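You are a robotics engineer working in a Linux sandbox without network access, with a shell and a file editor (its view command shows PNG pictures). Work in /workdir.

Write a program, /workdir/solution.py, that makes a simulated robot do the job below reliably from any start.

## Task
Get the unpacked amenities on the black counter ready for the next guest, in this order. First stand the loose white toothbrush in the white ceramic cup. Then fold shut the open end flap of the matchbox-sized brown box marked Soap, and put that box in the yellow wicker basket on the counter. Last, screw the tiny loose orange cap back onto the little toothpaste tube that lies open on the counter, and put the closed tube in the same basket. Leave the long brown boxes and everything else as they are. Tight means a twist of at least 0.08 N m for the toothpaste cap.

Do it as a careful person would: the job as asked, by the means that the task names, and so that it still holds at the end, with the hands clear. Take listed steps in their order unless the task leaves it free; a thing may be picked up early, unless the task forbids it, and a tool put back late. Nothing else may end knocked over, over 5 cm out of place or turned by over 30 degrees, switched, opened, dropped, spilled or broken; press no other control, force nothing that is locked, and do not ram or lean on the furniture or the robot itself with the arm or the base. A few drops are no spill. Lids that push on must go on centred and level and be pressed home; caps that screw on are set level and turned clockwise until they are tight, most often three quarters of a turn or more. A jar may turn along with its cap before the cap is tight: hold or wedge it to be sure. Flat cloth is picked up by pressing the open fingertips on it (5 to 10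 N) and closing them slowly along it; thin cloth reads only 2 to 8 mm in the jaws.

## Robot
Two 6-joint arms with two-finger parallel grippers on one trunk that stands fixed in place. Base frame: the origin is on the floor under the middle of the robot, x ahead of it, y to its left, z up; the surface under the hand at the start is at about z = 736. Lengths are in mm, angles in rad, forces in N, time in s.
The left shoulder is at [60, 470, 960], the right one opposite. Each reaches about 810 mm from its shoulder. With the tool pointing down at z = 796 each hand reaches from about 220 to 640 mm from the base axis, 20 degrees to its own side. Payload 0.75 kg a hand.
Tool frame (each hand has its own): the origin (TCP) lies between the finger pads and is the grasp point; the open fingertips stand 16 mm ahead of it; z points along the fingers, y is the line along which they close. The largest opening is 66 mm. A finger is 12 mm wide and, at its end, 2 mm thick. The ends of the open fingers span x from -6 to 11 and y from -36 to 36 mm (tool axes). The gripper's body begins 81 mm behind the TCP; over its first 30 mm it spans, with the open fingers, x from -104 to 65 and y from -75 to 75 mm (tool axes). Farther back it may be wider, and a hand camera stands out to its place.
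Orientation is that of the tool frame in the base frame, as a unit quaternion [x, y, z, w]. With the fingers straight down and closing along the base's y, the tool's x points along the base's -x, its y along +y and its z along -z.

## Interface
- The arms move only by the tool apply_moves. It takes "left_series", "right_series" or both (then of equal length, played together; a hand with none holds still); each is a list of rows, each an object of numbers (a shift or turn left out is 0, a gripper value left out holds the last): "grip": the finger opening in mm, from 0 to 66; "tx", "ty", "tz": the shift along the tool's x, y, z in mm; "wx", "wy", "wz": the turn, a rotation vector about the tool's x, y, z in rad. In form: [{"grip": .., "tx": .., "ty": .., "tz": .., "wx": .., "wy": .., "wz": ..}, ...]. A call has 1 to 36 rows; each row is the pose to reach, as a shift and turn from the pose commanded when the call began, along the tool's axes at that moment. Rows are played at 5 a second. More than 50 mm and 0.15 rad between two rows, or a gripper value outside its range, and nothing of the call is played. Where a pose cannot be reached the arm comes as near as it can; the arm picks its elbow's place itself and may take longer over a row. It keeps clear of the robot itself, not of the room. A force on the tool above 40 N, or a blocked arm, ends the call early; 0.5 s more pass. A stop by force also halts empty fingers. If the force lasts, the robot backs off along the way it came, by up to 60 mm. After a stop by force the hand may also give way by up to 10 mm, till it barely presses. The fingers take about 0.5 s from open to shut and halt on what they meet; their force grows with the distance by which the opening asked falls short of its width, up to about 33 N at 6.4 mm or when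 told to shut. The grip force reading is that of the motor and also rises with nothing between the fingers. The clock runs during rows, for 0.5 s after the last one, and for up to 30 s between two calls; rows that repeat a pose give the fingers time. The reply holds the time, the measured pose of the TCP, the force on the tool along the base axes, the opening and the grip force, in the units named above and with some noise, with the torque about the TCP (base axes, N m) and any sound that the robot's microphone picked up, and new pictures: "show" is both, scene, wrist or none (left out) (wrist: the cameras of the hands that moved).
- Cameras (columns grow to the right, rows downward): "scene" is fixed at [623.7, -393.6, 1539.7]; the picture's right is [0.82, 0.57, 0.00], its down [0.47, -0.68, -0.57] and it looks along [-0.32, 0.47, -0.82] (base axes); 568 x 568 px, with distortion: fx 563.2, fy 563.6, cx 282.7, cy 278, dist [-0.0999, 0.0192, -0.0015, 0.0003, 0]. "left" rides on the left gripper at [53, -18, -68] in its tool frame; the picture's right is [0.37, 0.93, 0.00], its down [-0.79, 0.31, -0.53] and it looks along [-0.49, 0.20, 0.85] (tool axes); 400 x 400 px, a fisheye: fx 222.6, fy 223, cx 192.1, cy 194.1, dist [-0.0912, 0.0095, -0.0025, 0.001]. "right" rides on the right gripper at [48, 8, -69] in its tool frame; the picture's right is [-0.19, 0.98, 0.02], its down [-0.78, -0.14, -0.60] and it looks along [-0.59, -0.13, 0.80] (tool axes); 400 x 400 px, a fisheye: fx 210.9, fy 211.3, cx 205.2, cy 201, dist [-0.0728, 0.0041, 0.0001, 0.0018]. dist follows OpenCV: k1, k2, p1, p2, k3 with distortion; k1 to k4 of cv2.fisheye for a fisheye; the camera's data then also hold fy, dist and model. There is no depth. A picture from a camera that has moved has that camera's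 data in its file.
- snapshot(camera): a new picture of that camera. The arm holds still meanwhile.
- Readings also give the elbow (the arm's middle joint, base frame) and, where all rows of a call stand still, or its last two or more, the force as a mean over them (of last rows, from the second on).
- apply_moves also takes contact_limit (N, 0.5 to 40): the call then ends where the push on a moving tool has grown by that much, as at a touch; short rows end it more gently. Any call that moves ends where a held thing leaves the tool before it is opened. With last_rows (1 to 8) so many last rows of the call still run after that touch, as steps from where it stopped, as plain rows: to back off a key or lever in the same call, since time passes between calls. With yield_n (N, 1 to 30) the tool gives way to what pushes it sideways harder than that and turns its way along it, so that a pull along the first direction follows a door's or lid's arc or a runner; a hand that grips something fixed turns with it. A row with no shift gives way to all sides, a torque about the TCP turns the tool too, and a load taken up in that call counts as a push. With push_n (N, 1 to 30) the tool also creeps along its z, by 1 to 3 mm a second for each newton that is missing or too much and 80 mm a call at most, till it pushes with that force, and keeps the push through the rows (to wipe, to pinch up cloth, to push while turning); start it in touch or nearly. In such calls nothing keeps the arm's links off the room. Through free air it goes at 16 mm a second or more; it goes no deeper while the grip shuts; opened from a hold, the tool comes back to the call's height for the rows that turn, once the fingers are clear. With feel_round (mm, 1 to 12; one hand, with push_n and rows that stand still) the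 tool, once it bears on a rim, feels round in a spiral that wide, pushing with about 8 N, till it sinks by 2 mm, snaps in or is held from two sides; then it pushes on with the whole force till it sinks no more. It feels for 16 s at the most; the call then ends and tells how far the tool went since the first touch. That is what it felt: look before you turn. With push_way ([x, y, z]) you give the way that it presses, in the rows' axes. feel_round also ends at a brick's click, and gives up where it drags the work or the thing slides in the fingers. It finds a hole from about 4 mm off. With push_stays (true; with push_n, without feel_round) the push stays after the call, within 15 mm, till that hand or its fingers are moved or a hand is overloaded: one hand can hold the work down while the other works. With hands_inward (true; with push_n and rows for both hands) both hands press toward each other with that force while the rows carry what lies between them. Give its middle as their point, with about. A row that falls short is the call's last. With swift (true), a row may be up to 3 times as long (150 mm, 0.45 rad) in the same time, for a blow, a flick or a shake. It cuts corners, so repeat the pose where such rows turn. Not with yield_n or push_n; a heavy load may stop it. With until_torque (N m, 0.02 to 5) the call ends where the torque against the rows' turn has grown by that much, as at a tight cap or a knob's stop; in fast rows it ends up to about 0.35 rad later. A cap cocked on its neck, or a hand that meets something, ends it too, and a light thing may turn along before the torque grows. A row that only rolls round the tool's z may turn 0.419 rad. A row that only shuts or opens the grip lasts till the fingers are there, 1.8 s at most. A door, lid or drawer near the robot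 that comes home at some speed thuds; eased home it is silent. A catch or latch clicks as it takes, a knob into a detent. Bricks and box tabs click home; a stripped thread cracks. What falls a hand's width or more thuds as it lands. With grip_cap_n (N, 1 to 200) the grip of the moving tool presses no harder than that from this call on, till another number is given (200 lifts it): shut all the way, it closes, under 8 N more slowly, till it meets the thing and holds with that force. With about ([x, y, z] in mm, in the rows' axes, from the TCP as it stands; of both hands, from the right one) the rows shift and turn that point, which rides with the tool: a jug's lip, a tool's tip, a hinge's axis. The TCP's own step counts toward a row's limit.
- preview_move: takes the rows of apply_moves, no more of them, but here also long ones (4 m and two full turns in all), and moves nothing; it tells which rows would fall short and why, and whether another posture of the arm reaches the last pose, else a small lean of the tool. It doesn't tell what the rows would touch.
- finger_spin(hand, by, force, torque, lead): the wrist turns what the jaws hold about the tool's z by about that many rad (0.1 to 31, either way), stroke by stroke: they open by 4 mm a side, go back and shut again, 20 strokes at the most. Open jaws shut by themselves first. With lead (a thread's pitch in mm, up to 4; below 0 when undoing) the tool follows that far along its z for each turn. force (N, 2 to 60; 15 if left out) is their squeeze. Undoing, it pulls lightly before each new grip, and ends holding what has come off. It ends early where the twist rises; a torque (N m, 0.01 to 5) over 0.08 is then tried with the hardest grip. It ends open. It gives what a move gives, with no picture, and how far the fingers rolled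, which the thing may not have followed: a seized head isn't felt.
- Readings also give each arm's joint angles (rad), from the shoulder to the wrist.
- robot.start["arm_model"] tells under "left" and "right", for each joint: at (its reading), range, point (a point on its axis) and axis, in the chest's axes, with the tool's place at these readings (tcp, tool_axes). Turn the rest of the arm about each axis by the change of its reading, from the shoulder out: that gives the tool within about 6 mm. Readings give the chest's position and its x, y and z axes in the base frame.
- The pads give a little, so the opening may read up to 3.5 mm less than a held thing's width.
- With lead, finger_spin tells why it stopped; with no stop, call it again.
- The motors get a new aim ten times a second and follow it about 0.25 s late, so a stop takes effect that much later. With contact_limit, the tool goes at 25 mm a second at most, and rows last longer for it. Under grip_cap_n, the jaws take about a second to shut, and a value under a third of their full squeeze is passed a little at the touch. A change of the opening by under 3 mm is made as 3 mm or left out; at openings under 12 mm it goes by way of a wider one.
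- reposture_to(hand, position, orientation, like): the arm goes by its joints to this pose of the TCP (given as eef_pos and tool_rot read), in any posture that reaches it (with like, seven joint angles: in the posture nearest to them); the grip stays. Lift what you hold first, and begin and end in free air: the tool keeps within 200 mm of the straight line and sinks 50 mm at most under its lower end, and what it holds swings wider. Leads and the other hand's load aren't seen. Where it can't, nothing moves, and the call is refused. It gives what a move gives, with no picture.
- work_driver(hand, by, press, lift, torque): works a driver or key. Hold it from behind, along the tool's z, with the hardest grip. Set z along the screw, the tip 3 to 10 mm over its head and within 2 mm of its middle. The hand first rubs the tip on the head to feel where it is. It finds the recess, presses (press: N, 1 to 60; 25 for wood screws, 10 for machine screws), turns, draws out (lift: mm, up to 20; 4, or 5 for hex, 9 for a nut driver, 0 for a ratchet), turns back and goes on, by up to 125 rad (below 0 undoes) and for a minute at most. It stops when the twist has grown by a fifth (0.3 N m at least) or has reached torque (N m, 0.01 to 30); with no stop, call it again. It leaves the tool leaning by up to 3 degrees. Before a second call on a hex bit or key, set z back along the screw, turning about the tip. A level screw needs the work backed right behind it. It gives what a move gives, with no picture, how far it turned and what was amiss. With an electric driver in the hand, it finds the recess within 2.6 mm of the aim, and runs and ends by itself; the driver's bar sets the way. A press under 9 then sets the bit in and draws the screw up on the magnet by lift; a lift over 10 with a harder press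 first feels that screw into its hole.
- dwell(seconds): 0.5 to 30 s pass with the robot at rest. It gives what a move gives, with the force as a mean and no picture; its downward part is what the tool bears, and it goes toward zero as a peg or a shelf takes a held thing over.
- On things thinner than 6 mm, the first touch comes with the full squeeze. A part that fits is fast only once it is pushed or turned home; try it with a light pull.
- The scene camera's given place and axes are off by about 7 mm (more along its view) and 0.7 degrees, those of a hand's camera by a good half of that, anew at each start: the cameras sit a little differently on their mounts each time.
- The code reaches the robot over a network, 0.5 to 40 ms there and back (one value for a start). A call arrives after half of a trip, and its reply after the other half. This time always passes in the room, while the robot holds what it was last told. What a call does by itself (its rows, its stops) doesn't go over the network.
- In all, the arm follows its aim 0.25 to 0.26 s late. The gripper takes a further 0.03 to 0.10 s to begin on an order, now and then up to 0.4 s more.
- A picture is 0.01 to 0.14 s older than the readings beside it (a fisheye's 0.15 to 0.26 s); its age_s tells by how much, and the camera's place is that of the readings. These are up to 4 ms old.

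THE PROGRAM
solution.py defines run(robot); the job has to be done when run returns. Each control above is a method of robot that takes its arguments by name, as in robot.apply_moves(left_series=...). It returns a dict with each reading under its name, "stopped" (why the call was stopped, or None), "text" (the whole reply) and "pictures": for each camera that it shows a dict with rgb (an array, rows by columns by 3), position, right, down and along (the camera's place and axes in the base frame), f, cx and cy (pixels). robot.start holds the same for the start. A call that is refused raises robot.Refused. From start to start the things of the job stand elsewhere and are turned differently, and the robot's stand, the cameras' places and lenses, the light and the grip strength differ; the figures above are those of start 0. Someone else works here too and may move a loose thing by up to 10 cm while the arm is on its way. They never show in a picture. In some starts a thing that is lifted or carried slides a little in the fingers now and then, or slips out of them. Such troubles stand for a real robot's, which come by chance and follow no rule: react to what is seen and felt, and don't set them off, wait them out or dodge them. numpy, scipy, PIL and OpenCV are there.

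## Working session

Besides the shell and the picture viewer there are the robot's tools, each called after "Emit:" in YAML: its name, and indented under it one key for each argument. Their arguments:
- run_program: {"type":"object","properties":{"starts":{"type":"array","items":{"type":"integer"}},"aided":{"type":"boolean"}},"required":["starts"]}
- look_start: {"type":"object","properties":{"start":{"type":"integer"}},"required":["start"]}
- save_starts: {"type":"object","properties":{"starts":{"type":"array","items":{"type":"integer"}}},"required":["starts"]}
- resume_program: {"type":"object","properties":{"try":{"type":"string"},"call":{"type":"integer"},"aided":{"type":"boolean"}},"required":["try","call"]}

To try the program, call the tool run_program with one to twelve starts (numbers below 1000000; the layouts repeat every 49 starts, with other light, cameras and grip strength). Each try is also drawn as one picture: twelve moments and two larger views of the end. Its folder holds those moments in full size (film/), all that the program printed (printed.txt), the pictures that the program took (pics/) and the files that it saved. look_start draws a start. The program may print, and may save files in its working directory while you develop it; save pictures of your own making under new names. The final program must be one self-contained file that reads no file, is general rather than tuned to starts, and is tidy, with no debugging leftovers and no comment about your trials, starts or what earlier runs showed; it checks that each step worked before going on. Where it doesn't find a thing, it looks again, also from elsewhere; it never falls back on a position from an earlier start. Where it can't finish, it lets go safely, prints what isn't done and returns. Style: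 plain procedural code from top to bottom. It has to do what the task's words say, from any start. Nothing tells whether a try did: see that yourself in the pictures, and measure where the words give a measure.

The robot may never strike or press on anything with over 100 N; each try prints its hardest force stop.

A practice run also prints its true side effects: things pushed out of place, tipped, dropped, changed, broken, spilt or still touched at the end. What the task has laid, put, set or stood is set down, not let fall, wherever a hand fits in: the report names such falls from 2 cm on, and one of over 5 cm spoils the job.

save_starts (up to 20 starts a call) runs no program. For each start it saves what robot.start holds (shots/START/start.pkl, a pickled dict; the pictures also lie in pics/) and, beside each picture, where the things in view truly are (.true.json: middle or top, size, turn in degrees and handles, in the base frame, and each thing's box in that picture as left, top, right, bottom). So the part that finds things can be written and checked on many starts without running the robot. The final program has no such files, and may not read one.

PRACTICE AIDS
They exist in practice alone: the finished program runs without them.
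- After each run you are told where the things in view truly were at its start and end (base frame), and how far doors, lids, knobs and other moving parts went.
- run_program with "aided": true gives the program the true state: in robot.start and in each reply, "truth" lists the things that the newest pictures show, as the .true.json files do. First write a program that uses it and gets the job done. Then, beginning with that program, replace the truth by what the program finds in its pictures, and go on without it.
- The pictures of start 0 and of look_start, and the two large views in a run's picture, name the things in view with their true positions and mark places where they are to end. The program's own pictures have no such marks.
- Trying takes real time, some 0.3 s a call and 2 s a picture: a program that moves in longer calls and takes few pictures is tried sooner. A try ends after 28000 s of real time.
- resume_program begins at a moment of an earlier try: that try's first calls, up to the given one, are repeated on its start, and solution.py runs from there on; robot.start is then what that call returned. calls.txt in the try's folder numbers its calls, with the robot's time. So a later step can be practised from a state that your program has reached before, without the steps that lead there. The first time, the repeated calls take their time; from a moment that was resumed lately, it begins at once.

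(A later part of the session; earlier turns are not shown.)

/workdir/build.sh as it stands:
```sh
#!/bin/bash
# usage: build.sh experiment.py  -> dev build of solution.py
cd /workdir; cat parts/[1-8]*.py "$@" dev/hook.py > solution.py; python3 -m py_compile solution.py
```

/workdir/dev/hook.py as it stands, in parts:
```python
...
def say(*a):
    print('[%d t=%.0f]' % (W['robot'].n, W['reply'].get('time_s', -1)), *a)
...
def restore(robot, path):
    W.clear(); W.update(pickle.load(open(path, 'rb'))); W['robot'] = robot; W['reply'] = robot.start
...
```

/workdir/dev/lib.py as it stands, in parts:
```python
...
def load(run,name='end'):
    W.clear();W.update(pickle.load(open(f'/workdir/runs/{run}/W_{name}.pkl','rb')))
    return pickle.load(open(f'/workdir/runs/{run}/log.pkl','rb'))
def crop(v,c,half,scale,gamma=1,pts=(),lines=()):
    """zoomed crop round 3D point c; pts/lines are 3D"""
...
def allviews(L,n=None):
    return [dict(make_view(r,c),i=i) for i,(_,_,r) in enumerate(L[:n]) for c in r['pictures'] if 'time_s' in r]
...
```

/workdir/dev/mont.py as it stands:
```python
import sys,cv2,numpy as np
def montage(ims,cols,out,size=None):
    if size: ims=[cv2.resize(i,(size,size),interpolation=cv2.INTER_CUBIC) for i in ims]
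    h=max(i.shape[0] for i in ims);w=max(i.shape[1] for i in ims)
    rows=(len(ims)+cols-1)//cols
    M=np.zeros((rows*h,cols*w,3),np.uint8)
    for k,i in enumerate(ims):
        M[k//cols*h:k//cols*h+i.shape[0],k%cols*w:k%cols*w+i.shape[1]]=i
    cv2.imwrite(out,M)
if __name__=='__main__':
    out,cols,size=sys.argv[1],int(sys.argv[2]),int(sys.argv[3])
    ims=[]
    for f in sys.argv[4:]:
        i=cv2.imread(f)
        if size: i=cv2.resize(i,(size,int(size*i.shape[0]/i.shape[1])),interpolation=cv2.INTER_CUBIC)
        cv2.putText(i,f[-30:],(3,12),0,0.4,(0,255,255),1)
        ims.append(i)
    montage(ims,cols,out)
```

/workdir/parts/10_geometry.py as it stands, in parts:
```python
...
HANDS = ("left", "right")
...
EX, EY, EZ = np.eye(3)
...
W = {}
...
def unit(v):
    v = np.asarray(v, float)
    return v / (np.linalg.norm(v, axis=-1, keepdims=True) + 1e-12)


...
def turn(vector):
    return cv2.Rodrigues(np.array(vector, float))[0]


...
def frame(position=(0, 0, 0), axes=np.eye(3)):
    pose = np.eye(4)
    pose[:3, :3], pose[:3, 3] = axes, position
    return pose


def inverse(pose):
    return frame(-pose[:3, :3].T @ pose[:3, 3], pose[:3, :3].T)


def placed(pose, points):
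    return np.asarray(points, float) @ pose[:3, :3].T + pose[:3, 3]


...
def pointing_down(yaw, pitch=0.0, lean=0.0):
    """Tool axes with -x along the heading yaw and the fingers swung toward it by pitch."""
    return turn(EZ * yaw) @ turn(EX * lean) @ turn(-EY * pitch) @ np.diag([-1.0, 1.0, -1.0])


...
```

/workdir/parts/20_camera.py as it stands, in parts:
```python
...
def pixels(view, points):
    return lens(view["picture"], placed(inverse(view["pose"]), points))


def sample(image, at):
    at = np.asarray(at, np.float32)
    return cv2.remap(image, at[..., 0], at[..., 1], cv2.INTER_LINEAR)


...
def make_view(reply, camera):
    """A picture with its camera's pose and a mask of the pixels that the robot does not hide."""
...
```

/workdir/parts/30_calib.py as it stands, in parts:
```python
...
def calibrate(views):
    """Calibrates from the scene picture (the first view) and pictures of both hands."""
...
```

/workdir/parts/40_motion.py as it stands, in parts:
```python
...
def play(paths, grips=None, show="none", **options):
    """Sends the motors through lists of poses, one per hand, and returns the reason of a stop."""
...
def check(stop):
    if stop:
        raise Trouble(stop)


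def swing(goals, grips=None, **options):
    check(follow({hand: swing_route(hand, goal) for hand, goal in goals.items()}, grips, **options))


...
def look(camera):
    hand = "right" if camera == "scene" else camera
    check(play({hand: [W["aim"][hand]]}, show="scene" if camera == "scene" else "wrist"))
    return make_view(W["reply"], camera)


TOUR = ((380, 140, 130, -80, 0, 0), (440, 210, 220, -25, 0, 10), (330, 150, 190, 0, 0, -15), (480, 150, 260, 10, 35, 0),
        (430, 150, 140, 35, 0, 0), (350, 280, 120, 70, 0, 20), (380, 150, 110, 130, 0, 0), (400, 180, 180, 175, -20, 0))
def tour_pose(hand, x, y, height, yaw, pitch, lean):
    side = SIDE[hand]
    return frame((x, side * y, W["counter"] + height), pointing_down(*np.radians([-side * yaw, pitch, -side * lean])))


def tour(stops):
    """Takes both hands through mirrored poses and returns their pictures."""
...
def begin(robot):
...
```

View /tmp/a.png

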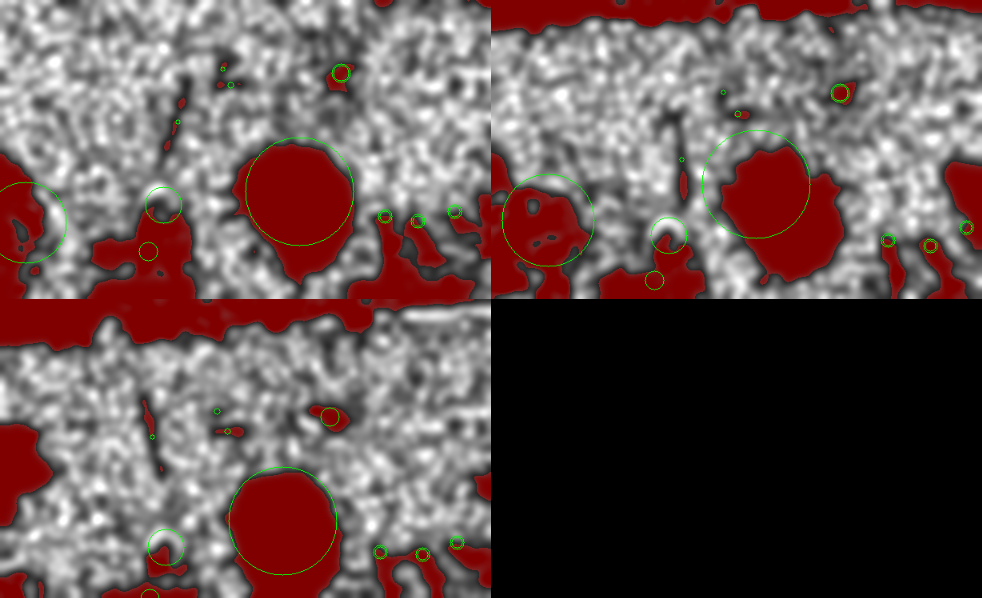

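```bash
cd /workdir && cat > exp/e16.py <<'E'
def run(robot):
    restore(robot, '/workdir/runs/005_start0/W_cal.pkl')
    z = W['counter']; r = np.radians
    W['X'] = X = {}
    for k, yaw in enumerate((0, 90, 180)):
        swing({'left': frame((400, 110, z + 200), pointing_down(r(-90), r(58))), 'right': frame((400, -90, z + 170), pointing_down(r(yaw)))}, {'right': 52})
        X['f%d' % k] = look('left')
E
./build.sh exp/e16.py
```

```text
(no output)
```

Emit:
resume_program:
  try: "005_start0"
  call: 8

```text
start 0: the program ran to its end; ended at 46 s after 7 calls; force stops 0; side effects: none; picture: runs/022_start0/film.png
truly, at the start (base frame, mm): toothbrush middle [408.0, -126.0, 743.0], turned -18.0 degrees; toothbrush cup top [565.0, -154.0, 742.0], turned -86.0 degrees; right end flap middle [313.0, 146.0, 757.0], turned to 121.2 degrees (shut 0.0, open 165.0); soap box middle [317.0, 180.0, 744.0], turned -97.0 degrees; counter basket middle [539.0, 101.0, 771.0], turned 82.0 degrees; toothpaste tube middle [339.0, -27.0, 743.0], turned 4.0 degrees; toothpaste cap middle [310.0, -42.0, 742.0], turned -67.0 degrees; shampoo bottle cap middle [585.0, 262.0, 804.0], turned -46.0 degrees; toothbrush cup middle [565.0, -154.0, 786.0], turned -86.0 degrees; body wash bottle cap middle [595.0, 323.0, 804.0], turned -58.0 degrees; small shampoo bottle middle [585.0, 262.0, 772.0], turned -46.0 degrees; lotion bottle cap middle [576.0, 392.0, 804.0], turned -55.0 degrees
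truly, at the end (base frame, mm): toothbrush middle [408.0, -126.0, 743.0], turned -18.0 degrees; toothbrush cup top [565.0, -154.0, 742.0], turned -86.0 degrees; right end flap middle [313.0, 146.0, 757.0], turned to 121.2 degrees (shut 0.0, open 165.0); soap box middle [317.0, 180.0, 744.0], turned -97.0 degrees; counter basket middle [539.0, 101.0, 771.0], turned 82.0 degrees; toothpaste tube middle [339.0, -27.0, 743.0], turned 4.0 degrees; toothpaste cap middle [310.0, -42.0, 742.0], turned -67.0 degrees; toothbrush cup middle [565.0, -154.0, 786.0], turned -86.0 degrees; shampoo bottle cap middle [585.0, 262.0, 804.0], turned -46.0 degrees; small shampoo bottle middle [585.0, 262.0, 772.0], turned -46.0 degrees; left end flap middle [647.0, -86.0, 742.0], turned to -0.0 degrees (shut 0.0, open 165.0); body wash bottle cap middle [595.0, 323.0, 804.0], turned -58.0 degrees; comb box middle [651.0, -182.0, 742.0], turned 92.0 degrees; small body wash bottle middle [595.0, 323.0, 772.0], turned -58.0 degrees; lotion bottle cap middle [576.0, 392.0, 804.0], turned -55.0 degrees; right end flap middle [714.0, -80.0, 745.0], turned to -0.0 degrees (shut 0.0, open 165.0)
truly, parts that move: right end flap turns from 0 (shut) to 165 (open) degrees: 121.2 at the start, 121.2 to 121.2 on the way, 121.2 at the end; left end flap turns from 0 (shut) to 165 (open) degrees: -0 at the start, -0 to -0 on the way, -0 at the end; right end flap turns from 0 (shut) to 165 (open) degrees: 121.2 at the start, 121.2 to 121.2 on the way, 121.2 at the end; right end flap turns from 0 (shut) to 165 (open) degrees: -0 at the start, -0 to -0 on the way, -0 at the end
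```

```bash
cd /workdir && cat > /tmp/a.py <<'E'
exec(open('/workdir/dev/lib.py').read())
L=load('022_start0');ims=[]
for k,ax in (('f0',EX),('f2',EX),('f1',EY)):
    v=W['X'][k];P=v['hands']['right'][0]
    a,b=np.meshgrid(np.arange(-125,125,.75),np.arange(-260,30,.75))
    g=placed(P,a[...,None]*ax+b[...,None]*EZ)
    im=sample(v['picture']['rgb'][...,::-1].copy(),pixels(v,g));im=(255*(im/255)**.6).astype(np.uint8)
    for s in range(-100,101,25):
        for t in range(-250,26,25):cv2.circle(im,(int((s+125)/.75),int((t+260)/.75)),1,(0,0,255) if s%100 or t%100 else (0,255,255),-1)
    ims.append(im)
montage(ims,3,'/tmp/a.png')
E
python3 /tmp/a.py
```

```text
(no output)
```

View /tmp/a.png

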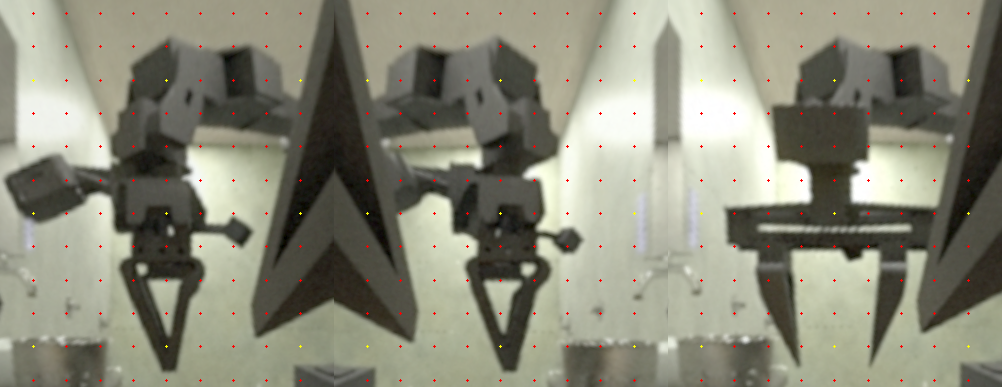

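```bash
cd /workdir
cat > /tmp/a.py <<'E'
exec(open('/workdir/dev/lib.py').read())
L=load('005_start0','cal');V=allviews(L,9);z=W['counter']
ims=[]
P=frame([410,-128,z],turn(EZ*np.radians(-18)))
rows=[]
d=[(np.round(placed(inverse(P),v['pose'][:3,3])),k) for k,v in enumerate(V) if sample(v['free'],[pixels(v,placed(P,[[-80,0,0],[0,0,0],[80,0,0]]))]).min()>0]
print(d)
a,b=np.meshgrid(np.arange(-100,100,.2),np.arange(12,-12,-.2))
for c,k in d:
    v=V[k];w=unit(np.cross(EX,[0,*-c[1:]]));w=w*np.sign(w[2])
    if np.hypot(*c[1:])<330:rows.append(sample(v['picture']['rgb'][...,::-1].copy(),pixels(v,placed(P,a[...,None]*EX+b[...,None]*w+EZ*5))));print(c)
L=load('009_start0');V2=allviews(L)
v=V[0]
rows=rows[:4]+[np.hstack([crop(v,[567,-157,z+90],50,3.3),crop(v,[541,98,z+40],82.5,2),crop(V[9],[541,98,z+40],82.5,2)])]
montage([np.vstack([np.pad(r,((0,0),(0,1000-r.shape[1]),(0,0))) for r in rows])],1,'/tmp/a.png')
E
python3 /tmp/a.py
```

```text
[(array([ 284., -187.,  794.]), 0), (array([-182.,  -10.,  406.]), 1), (array([-238.,  216.,  410.]), 2), (array([-35.,  24., 208.]), 3), (array([ -4., -56., 221.]), 11), (array([ 25., -72., 189.]), 15), (array([ 34., -64., 267.]), 17)]
[-35.  24. 208.]
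[ -4. -56. 221.]
[ 25. -72. 189.]
[ 34. -64. 267.]
```

View /tmp/a.png

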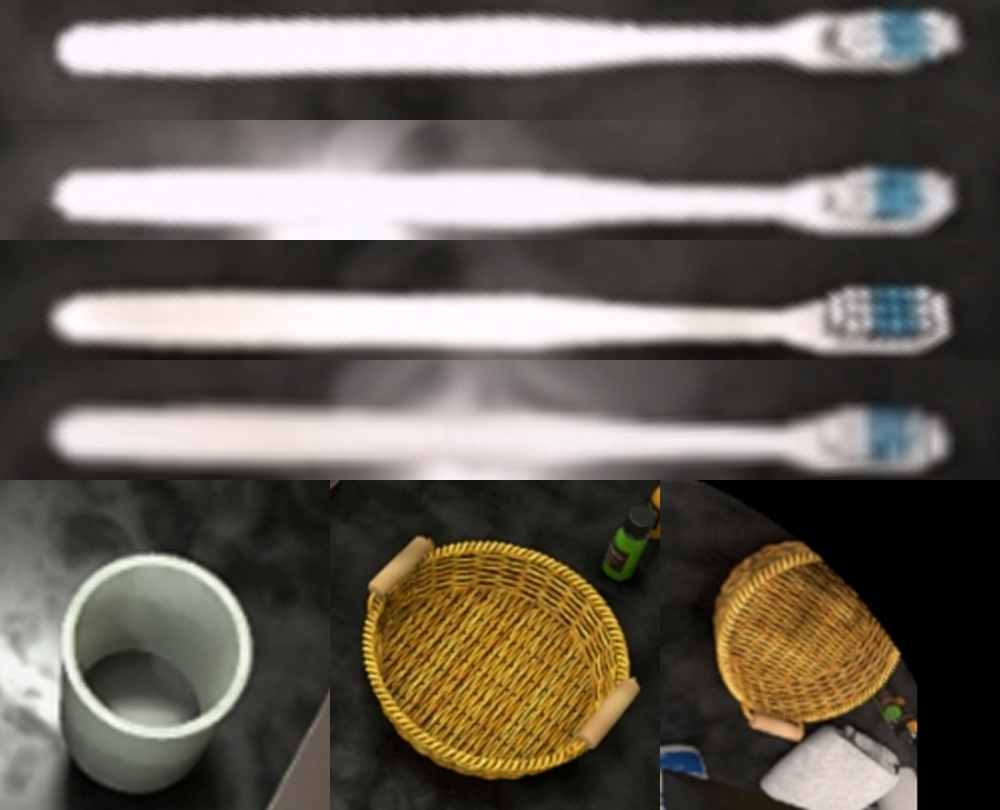

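```bash
cd /workdir && python3 - <<'E'
import json,glob,numpy as np
S={}
for n in range(20):
    T={}
    for f in glob.glob(f'/workdir/shots/{n}/pics/*.true.json'):
        for t in json.load(open(f))['things']:
            if 'foot_top_z' in t:T[t['name']]=t
    for k in ('toothbrush','soap box','toothbrush cup','counter basket','toothpaste tube','toothpaste cap'):
        if k in T:S.setdefault(k,[]).append(tuple(map(int,T[k]['size'])))
for k,v in S.items():v=sorted(set(v));print(k,v[:2],v[len(v)//2],v[-2:])
E
cat >> parts/40_motion.py <<'E'
SURVEY = ((340, 130, 230, 0, 20, 0), (420, 250, 240, 60, 20, 0), (290, 250, 260, 30, 25, 0))


def glance():
    """Pictures of all cameras from where they are."""
    check(play({hand: [W["aim"][hand]] for hand in HANDS}, show="both"))
    return [make_view(W["reply"], camera) for camera in ("scene", *HANDS)]


E
cat > exp/e17.py <<'E'
def run(robot):
    begin(robot)
    views = [make_view(robot.start, c) for c in ('scene', 'left', 'right')] + tour(TOUR)
    say('cal', calibrate(views), len(W['views']), W['counter'])
    W['S'] = tour(SURVEY[:2])
    swing({hand: tour_pose(hand, *SURVEY[2]) for hand in HANDS})
    W['S'] += glance()
E
./build.sh exp/e17.py
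```

```text
toothbrush [(177, 10, 12)] (177, 10, 12) [(177, 10, 12)]
soap box [(51, 37, 16)] (51, 37, 16) [(51, 37, 16)]
toothbrush cup [(72, 70, 100)] (72, 70, 100) [(72, 70, 100)]
counter basket [(206, 212, 70)] (206, 212, 70) [(206, 212, 70)]
toothpaste tube [(18, 12, 59), (18, 12, 60)] (19, 13, 62) [(20, 14, 66), (20, 14, 67)]
toothpaste cap [(10, 10, 10), (11, 11, 10)] (11, 11, 11) [(11, 11, 11), (12, 12, 11)]
```

Emit:
run_program:
  starts: [1,3,6,11,14,18]
  aided: true

```text
start 1: the program ran to its end; ended at 52 s after 13 calls; force stops 0; side effects: none; picture: runs/023_start1/film.png
truly, at the start (base frame, mm): toothbrush middle [465.0, -210.0, 740.0], turned 110.0 degrees; toothbrush cup top [607.0, -216.0, 739.0], turned -106.0 degrees; right end flap middle [412.0, 103.0, 755.0], turned to 128.4 degrees (shut 0.0, open 165.0); soap box middle [409.0, 135.0, 741.0], turned -84.0 degrees; counter basket middle [589.0, 8.0, 768.0], turned -112.0 degrees; toothpaste tube middle [398.0, -69.0, 740.0], turned -3.0 degrees; toothpaste cap middle [354.0, -91.0, 739.0], turned -65.0 degrees; toothbrush cup middle [607.0, -216.0, 783.0], turned -106.0 degrees; left end flap middle [406.0, 160.0, 741.0], turned to -0.0 degrees (shut 0.0, open 165.0); left end flap middle [695.0, -172.0, 739.0], turned to -0.0 degrees (shut 0.0, open 165.0)
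truly, at the end (base frame, mm): toothbrush middle [465.0, -210.0, 740.0], turned 110.0 degrees; toothbrush cup top [607.0, -216.0, 739.0], turned -106.0 degrees; right end flap middle [412.0, 103.0, 755.0], turned to 128.4 degrees (shut 0.0, open 165.0); soap box middle [409.0, 135.0, 741.0], turned -84.0 degrees; counter basket middle [589.0, 8.0, 768.0], turned -112.0 degrees; toothpaste tube middle [398.0, -69.0, 740.0], turned -3.0 degrees; left end flap middle [406.0, 160.0, 741.0], turned to -0.0 degrees (shut 0.0, open 165.0); toothpaste cap middle [354.0, -91.0, 739.0], turned -65.0 degrees; toothbrush cup middle [607.0, -216.0, 783.0], turned -106.0 degrees; top drawer middle [434.0, -319.0, 593.0], slid to 0.0 (shut 0.0, open 380.0); small steel bin middle [609.0, -485.0, 825.0], turned -93.0 degrees; shampoo bottle cap middle [677.0, 184.0, 801.0], turned -137.0 degrees; body wash bottle cap middle [686.0, 247.0, 801.0], turned -37.0 degrees
truly, parts that move: right end flap turns from 0 (shut) to 165 (open) degrees: 128.4 at the start, 128.4 to 128.4 on the way, 128.4 at the end; left end flap turns from 0 (shut) to 165 (open) degrees: -0 at the start, -0 to -0 on the way, -0 at the end; left end flap turns from 0 (shut) to 165 (open) degrees: -0 at the start, -0 to -0 on the way, -0 at the end; left end flap turns from 0 (shut) to 165 (open) degrees: -0 at the start, -0 to -0 on the way, -0 at the end; top drawer slides from 0 (shut) to 380 (open) mm: 0 at the start, 0 to 0 on the way, 0 at the end

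start 3: the program ran to its end; ended at 51 s after 13 calls; force stops 0; side effects: none; picture: runs/023_start3/film.png
truly, at the start (base frame, mm): toothbrush middle [451.0, -185.0, 735.0], turned 15.0 degrees; toothbrush cup top [624.0, -279.0, 735.0], turned -79.0 degrees; right end flap middle [385.0, 44.0, 752.0], turned to 143.4 degrees (shut 0.0, open 165.0); soap box middle [394.0, 74.0, 737.0], turned -107.0 degrees; counter basket middle [572.0, -6.0, 764.0], turned -11.0 degrees; toothpaste tube middle [405.0, -120.0, 735.0], turned -1.0 degrees; toothpaste cap middle [366.0, -148.0, 734.0], turned -115.0 degrees; left end flap middle [401.0, 98.0, 736.0], turned to -0.0 degrees (shut 0.0, open 165.0); toothbrush cup middle [624.0, -279.0, 779.0], turned -79.0 degrees; shampoo bottle cap middle [671.0, 139.0, 797.0], turned -146.0 degrees; lotion bottle cap middle [652.0, 282.0, 797.0], turned -54.0 degrees; body wash bottle cap middle [683.0, 217.0, 797.0], turned -125.0 degrees; small shampoo bottle middle [671.0, 139.0, 765.0], turned -146.0 degrees
truly, at the end (base frame, mm): toothbrush middle [451.0, -185.0, 735.0], turned 15.0 degrees; toothbrush cup top [624.0, -279.0, 735.0], turned -79.0 degrees; right end flap middle [385.0, 44.0, 752.0], turned to 143.4 degrees (shut 0.0, open 165.0); soap box middle [394.0, 74.0, 737.0], turned -107.0 degrees; counter basket middle [572.0, -6.0, 764.0], turned -11.0 degrees; toothpaste tube middle [405.0, -120.0, 735.0], turned -1.0 degrees; toothpaste cap middle [366.0, -148.0, 734.0], turned -115.0 degrees; left end flap middle [401.0, 98.0, 736.0], turned to -0.0 degrees (shut 0.0, open 165.0); toothbrush cup middle [624.0, -279.0, 779.0], turned -79.0 degrees; lotion bottle cap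 middle [652.0, 282.0, 797.0], turned -54.0 degrees; small lotion bottle middle [652.0, 282.0, 765.0], turned -54.0 degrees; body wash bottle cap middle [683.0, 217.0, 797.0], turned -125.0 degrees; shampoo bottle cap middle [671.0, 139.0, 797.0], turned -146.0 degrees
truly, parts that move: right end flap turns from 0 (shut) to 165 (open) degrees: 143.4 at the start, 143.4 to 143.4 on the way, 143.4 at the end; left end flap turns from 0 (shut) to 165 (open) degrees: -0 at the start, -0 to -0 on the way, -0 at the end; left end flap turns from 0 (shut) to 165 (open) degrees: -0 at the start, -0 to -0 on the way, -0 at the end; left end flap turns from 0 (shut) to 165 (open) degrees: -0 at the start, -0 to -0 on the way, -0 at the end

start 6: the program ran to its end; ended at 52 s after 13 calls; force stops 0; side effects: none; picture: runs/023_start6/film.png
truly, at the start (base frame, mm): toothbrush middle [374.0, -133.0, 750.0], turned -148.0 degrees; toothbrush cup top [554.0, -174.0, 749.0], turned -97.0 degrees; right end flap middle [331.0, 138.0, 762.0], turned to 111.4 degrees (shut 0.0, open 165.0); soap box middle [334.0, 172.0, 751.0], turned -96.0 degrees; counter basket middle [499.0, 41.0, 778.0], turned -90.0 degrees; toothpaste tube middle [338.0, -33.0, 750.0], turned 1.0 degrees; left end flap middle [336.0, 197.0, 751.0], turned to -0.0 degrees (shut 0.0, open 165.0); toothpaste cap middle [309.0, -60.0, 749.0], turned -53.0 degrees; shampoo bottle cap middle [604.0, 229.0, 811.0], turned -85.0 degrees; toothbrush cup middle [554.0, -174.0, 793.0], turned -97.0 degrees; small shampoo bottle middle [604.0, 229.0, 779.0], turned -85.0 degrees; body wash bottle cap middle [610.0, 317.0, 811.0], turned -115.0 degrees; lotion bottle cap middle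 [600.0, 374.0, 811.0], turned -119.0 degrees; small body wash bottle middle [610.0, 317.0, 779.0], turned -115.0 degrees; small lotion bottle middle [600.0, 374.0, 779.0], turned -119.0 degrees
truly, at the end (base frame, mm): toothbrush middle [374.0, -133.0, 750.0], turned -148.0 degrees; toothbrush cup top [554.0, -174.0, 749.0], turned -97.0 degrees; right end flap middle [331.0, 138.0, 762.0], turned to 111.4 degrees (shut 0.0, open 165.0); soap box middle [334.0, 172.0, 751.0], turned -96.0 degrees; counter basket middle [499.0, 41.0, 778.0], turned -90.0 degrees; toothpaste tube middle [338.0, -33.0, 750.0], turned 1.0 degrees; left end flap middle [336.0, 197.0, 751.0], turned to -0.0 degrees (shut 0.0, open 165.0); toothpaste cap middle [309.0, -60.0, 749.0], turned -53.0 degrees; toothbrush cup middle [554.0, -174.0, 793.0], turned -97.0 degrees; shampoo bottle cap middle [604.0, 229.0, 811.0], turned -85.0 degrees; body wash bottle cap middle [610.0, 317.0, 811.0], turned -115.0 degrees; small steel bin middle [578.0, -412.0, 835.0], turned -137.0 degrees; lotion bottle cap middle [600.0, 374.0, 811.0], turned -119.0 degrees; small shampoo bottle middle [604.0, 229.0, 779.0], turned -85.0 degrees; small body wash bottle middle [610.0, 317.0, 779.0], turned -115.0 degrees; small lotion bottle middle [600.0, 374.0, 779.0], turned -119.0 degrees
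truly, parts that move: right end flap turns from 0 (shut) to 165 (open) degrees: 111.4 at the start, 111.4 to 111.4 on the way, 111.4 at the end; left end flap turns from 0 (shut) to 165 (open) degrees: -0 at the start, -0 to -0 on the way, -0 at the end; left end flap turns from 0 (shut) to 165 (open) degrees: -0 at the start, -0 to -0 on the way, -0 at the end; left end flap turns from 0 (shut) to 165 (open) degrees: -0 at the start, -0 to -0 on the way, -0 at the end; right end flap turns from 0 (shut) to 165 (open) degrees: 111.4 at the start, 111.4 to 111.4 on the way, 111.4 at the end; right end flap turns from 0 (shut) to 165 (open) degrees: -0 at the start, -0 to -0 on the way, -0 at the end

start 11: the program ran to its end; ended at 52 s after 13 calls; force stops 0; side effects: none; picture: runs/023_start11/film.png
truly, at the start (base frame, mm): toothbrush middle [381.0, -254.0, 739.0], turned 4.0 degrees; toothbrush cup top [604.0, -304.0, 739.0], turned -77.0 degrees; right end flap middle [396.0, 30.0, 756.0], turned to 147.4 degrees (shut 0.0, open 165.0); soap box middle [404.0, 59.0, 741.0], turned -105.0 degrees; counter basket middle [557.0, -76.0, 768.0], turned -97.0 degrees; toothpaste tube middle [397.0, -141.0, 740.0], turned -3.0 degrees; toothbrush cup middle [604.0, -304.0, 783.0], turned -77.0 degrees; soap bar middle [404.0, 59.0, 740.0], turned -105.0 degrees; left end flap middle [411.0, 84.0, 740.0], turned to -0.0 degrees (shut 0.0, open 165.0); toothpaste cap middle [360.0, -160.0, 739.0], turned -128.0 degrees; small steel bin middle [646.0, -544.0, 817.0], turned -124.0 degrees; comb box middle [688.0, -325.0, 739.0], turned 84.0 degrees; left end flap middle [699.0, -230.0, 738.0], turned to -0.0 degrees (shut 0.0, open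 165.0); travel dental kit box middle [759.0, -334.0, 743.0], turned -93.0 degrees
truly, at the end (base frame, mm): toothbrush middle [381.0, -254.0, 739.0], turned 4.0 degrees; toothbrush cup top [604.0, -304.0, 739.0], turned -77.0 degrees; right end flap middle [396.0, 30.0, 756.0], turned to 147.4 degrees (shut 0.0, open 165.0); soap box middle [404.0, 59.0, 741.0], turned -105.0 degrees; counter basket middle [557.0, -76.0, 768.0], turned -97.0 degrees; toothpaste tube middle [397.0, -141.0, 740.0], turned -3.0 degrees; toothpaste cap middle [360.0, -160.0, 739.0], turned -128.0 degrees; left end flap middle [411.0, 84.0, 740.0], turned to -0.0 degrees (shut 0.0, open 165.0); toothbrush cup middle [604.0, -304.0, 783.0], turned -77.0 degrees; lotion bottle cap middle [664.0, 242.0, 801.0], turned -36.0 degrees
truly, parts that move: right end flap turns from 0 (shut) to 165 (open) degrees: 147.4 at the start, 147.4 to 147.4 on the way, 147.4 at the end; left end flap turns from 0 (shut) to 165 (open) degrees: -0 at the start, -0 to -0 on the way, -0 at the end; left end flap turns from 0 (shut) to 165 (open) degrees: -0 at the start, -0 to -0 on the way, -0 at the end; left end flap turns from 0 (shut) to 165 (open) degrees: -0 at the start, -0 to -0 on the way, -0 at the end

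start 14: the program ran to its end; ended at 51 s after 13 calls; force stops 0; side effects: none; picture: runs/023_start14/film.png
truly, at the start (base frame, mm): toothbrush middle [460.0, -163.0, 747.0], turned -168.0 degrees; toothbrush cup top [608.0, -247.0, 747.0], turned -102.0 degrees; right end flap middle [377.0, 63.0, 763.0], turned to 136.3 degrees (shut 0.0, open 165.0); soap box middle [371.0, 95.0, 749.0], turned -79.0 degrees; counter basket middle [599.0, 33.0, 776.0], turned -7.0 degrees; toothpaste tube middle [387.0, -97.0, 748.0], turned 2.0 degrees; soap bar middle [371.0, 95.0, 748.0], turned -79.0 degrees; toothpaste cap middle [353.0, -115.0, 747.0], turned -87.0 degrees; shampoo bottle cap middle [631.0, 187.0, 809.0], turned -123.0 degrees; small shampoo bottle middle [631.0, 187.0, 777.0], turned -123.0 degrees; body wash bottle cap middle [636.0, 252.0, 809.0], turned -103.0 degrees; small body wash bottle middle [636.0, 252.0, 777.0], turned -103.0 degrees; lotion bottle cap middle [635.0, 327.0, 809.0], turned -84.0 degrees; small lotion bottle middle [635.0, 327.0, 777.0], turned -84.0 degrees; toothbrush cup middle [608.0, -247.0, 791.0], turned -102.0 degrees
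truly, at the end (base frame, mm): toothbrush middle [460.0, -163.0, 747.0], turned -168.0 degrees; toothbrush cup top [608.0, -247.0, 747.0], turned -102.0 degrees; right end flap middle [377.0, 63.0, 763.0], turned to 136.3 degrees (shut 0.0, open 165.0); soap box middle [371.0, 95.0, 749.0], turned -79.0 degrees; counter basket middle [599.0, 33.0, 776.0], turned -7.0 degrees; toothpaste tube middle [387.0, -97.0, 748.0], turned 2.0 degrees; toothpaste cap middle [353.0, -115.0, 747.0], turned -87.0 degrees; left end flap middle [366.0, 120.0, 748.0], turned to -0.0 degrees (shut 0.0, open 165.0); soap bar middle [371.0, 95.0, 748.0], turned -79.0 degrees; toothbrush cup middle [608.0, -247.0, 791.0], turned -102.0 degrees; body wash bottle cap middle [636.0, 252.0, 809.0], turned -103.0 degrees; shampoo bottle cap middle [631.0, 187.0, 809.0], turned -123.0 degrees; lotion bottle cap middle [635.0, 327.0, 809.0], turned -84.0 degrees; small body wash bottle middle [636.0, 252.0, 777.0], turned -103.0 degrees; small shampoo bottle middle [631.0, 187.0, 777.0], turned -123.0 degrees; small lotion bottle middle [635.0, 327.0, 777.0], turned -84.0 degrees
truly, parts that move: right end flap turns from 0 (shut) to 165 (open) degrees: 136.3 at the start, 136.3 to 136.3 on the way, 136.3 at the end; left end flap turns from 0 (shut) to 165 (open) degrees: -0 at the start, -0 to -0 on the way, -0 at the end

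start 18: the program ran to its end; ended at 52 s after 13 calls; force stops 0; side effects: none; picture: runs/023_start18/film.png
truly, at the start (base frame, mm): toothbrush middle [484.0, -167.0, 746.0], turned -30.0 degrees; toothbrush cup top [636.0, -192.0, 746.0], turned -86.0 degrees; right end flap middle [407.0, 98.0, 759.0], turned to 114.5 degrees (shut 0.0, open 165.0); soap box middle [396.0, 130.0, 748.0], turned -70.0 degrees; counter basket middle [590.0, 21.0, 775.0], turned -158.0 degrees; toothpaste tube middle [417.0, -61.0, 746.0], turned 3.0 degrees; toothpaste cap middle [380.0, -88.0, 745.0], turned -123.0 degrees; toothbrush cup middle [636.0, -192.0, 790.0], turned -86.0 degrees; shampoo bottle cap middle [669.0, 219.0, 808.0], turned -46.0 degrees; body wash bottle cap middle [661.0, 300.0, 808.0], turned -18.0 degrees; small shampoo bottle middle [669.0, 219.0, 776.0], turned -46.0 degrees
truly, at the end (base frame, mm): toothbrush middle [484.0, -167.0, 746.0], turned -30.0 degrees; toothbrush cup top [636.0, -192.0, 746.0], turned -86.0 degrees; right end flap middle [407.0, 98.0, 759.0], turned to 114.5 degrees (shut 0.0, open 165.0); soap box middle [396.0, 130.0, 748.0], turned -70.0 degrees; counter basket middle [590.0, 21.0, 775.0], turned -158.0 degrees; toothpaste tube middle [417.0, -61.0, 746.0], turned 3.0 degrees; left end flap middle [387.0, 153.0, 747.0], turned to -0.0 degrees (shut 0.0, open 165.0); toothpaste cap middle [380.0, -88.0, 745.0], turned -123.0 degrees; toothbrush cup middle [636.0, -192.0, 790.0], turned -86.0 degrees; body wash bottle cap middle [661.0, 300.0, 808.0], turned -18.0 degrees; lotion bottle cap middle [646.0, 367.0, 808.0], turned -70.0 degrees; shampoo bottle cap middle [669.0, 219.0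, 808.0], turned -46.0 degrees; small body wash bottle middle [661.0, 300.0, 776.0], turned -18.0 degrees; small lotion bottle middle [646.0, 367.0, 776.0], turned -70.0 degrees; small shampoo bottle middle [669.0, 219.0, 776.0], turned -46.0 degrees
truly, parts that move: right end flap turns from 0 (shut) to 165 (open) degrees: 114.5 at the start, 114.5 to 114.5 on the way, 114.5 at the end; right end flap turns from 0 (shut) to 165 (open) degrees: 114.5 at the start, 114.5 to 114.5 on the way, 114.5 at the end; right end flap turns from 0 (shut) to 165 (open) degrees: -0 at the start, -0 to -0 on the way, -0 at the end; left end flap turns from 0 (shut) to 165 (open) degrees: -0 at the start, -0 to -0 on the way, -0 at the end
```

```bash
cd /workdir && cat build.sh && ls parts exp dev runs
```

```text
#!/bin/bash
# usage: build.sh experiment.py  -> dev build of solution.py
cd /workdir; cat parts/[1-8]*.py "$@" dev/hook.py > solution.py; python3 -m py_compile solution.py
dev:
an1.py
an2.py
an3.py
an4.py
an5.py
an6.py
base0.py
cam.py
hook.py
kin.py
lib.py
mont.py
n.py
reg.py
summ.py
x.py

exp:
e1.py
e10.py
e11.py
e12.py
e13.py
e14.py
e15.py
e16.py
e17.py
e2.py
e3.py
e4.py
e5.py
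e6.py
e7.py
e8.py
e9.py
m.py

parts:
10_geometry.py
20_camera.py
30_calib.py
40_motion.py
45_outline.py
50_vision.py

runs:
002_start0
003_start0
004_start0
004_start1
004_start2
005_start0
005_start5
006_start2
007_start0
008_start0
009_start0
010_start0
011_start0
012_start0
013_start0
014_start0
015_start0
016_start0
017_start0
018_start0
019_start0
020_start0
021_start0
022_start0
023_start1
023_start11
023_start14
023_start18
023_start3
023_start6
```

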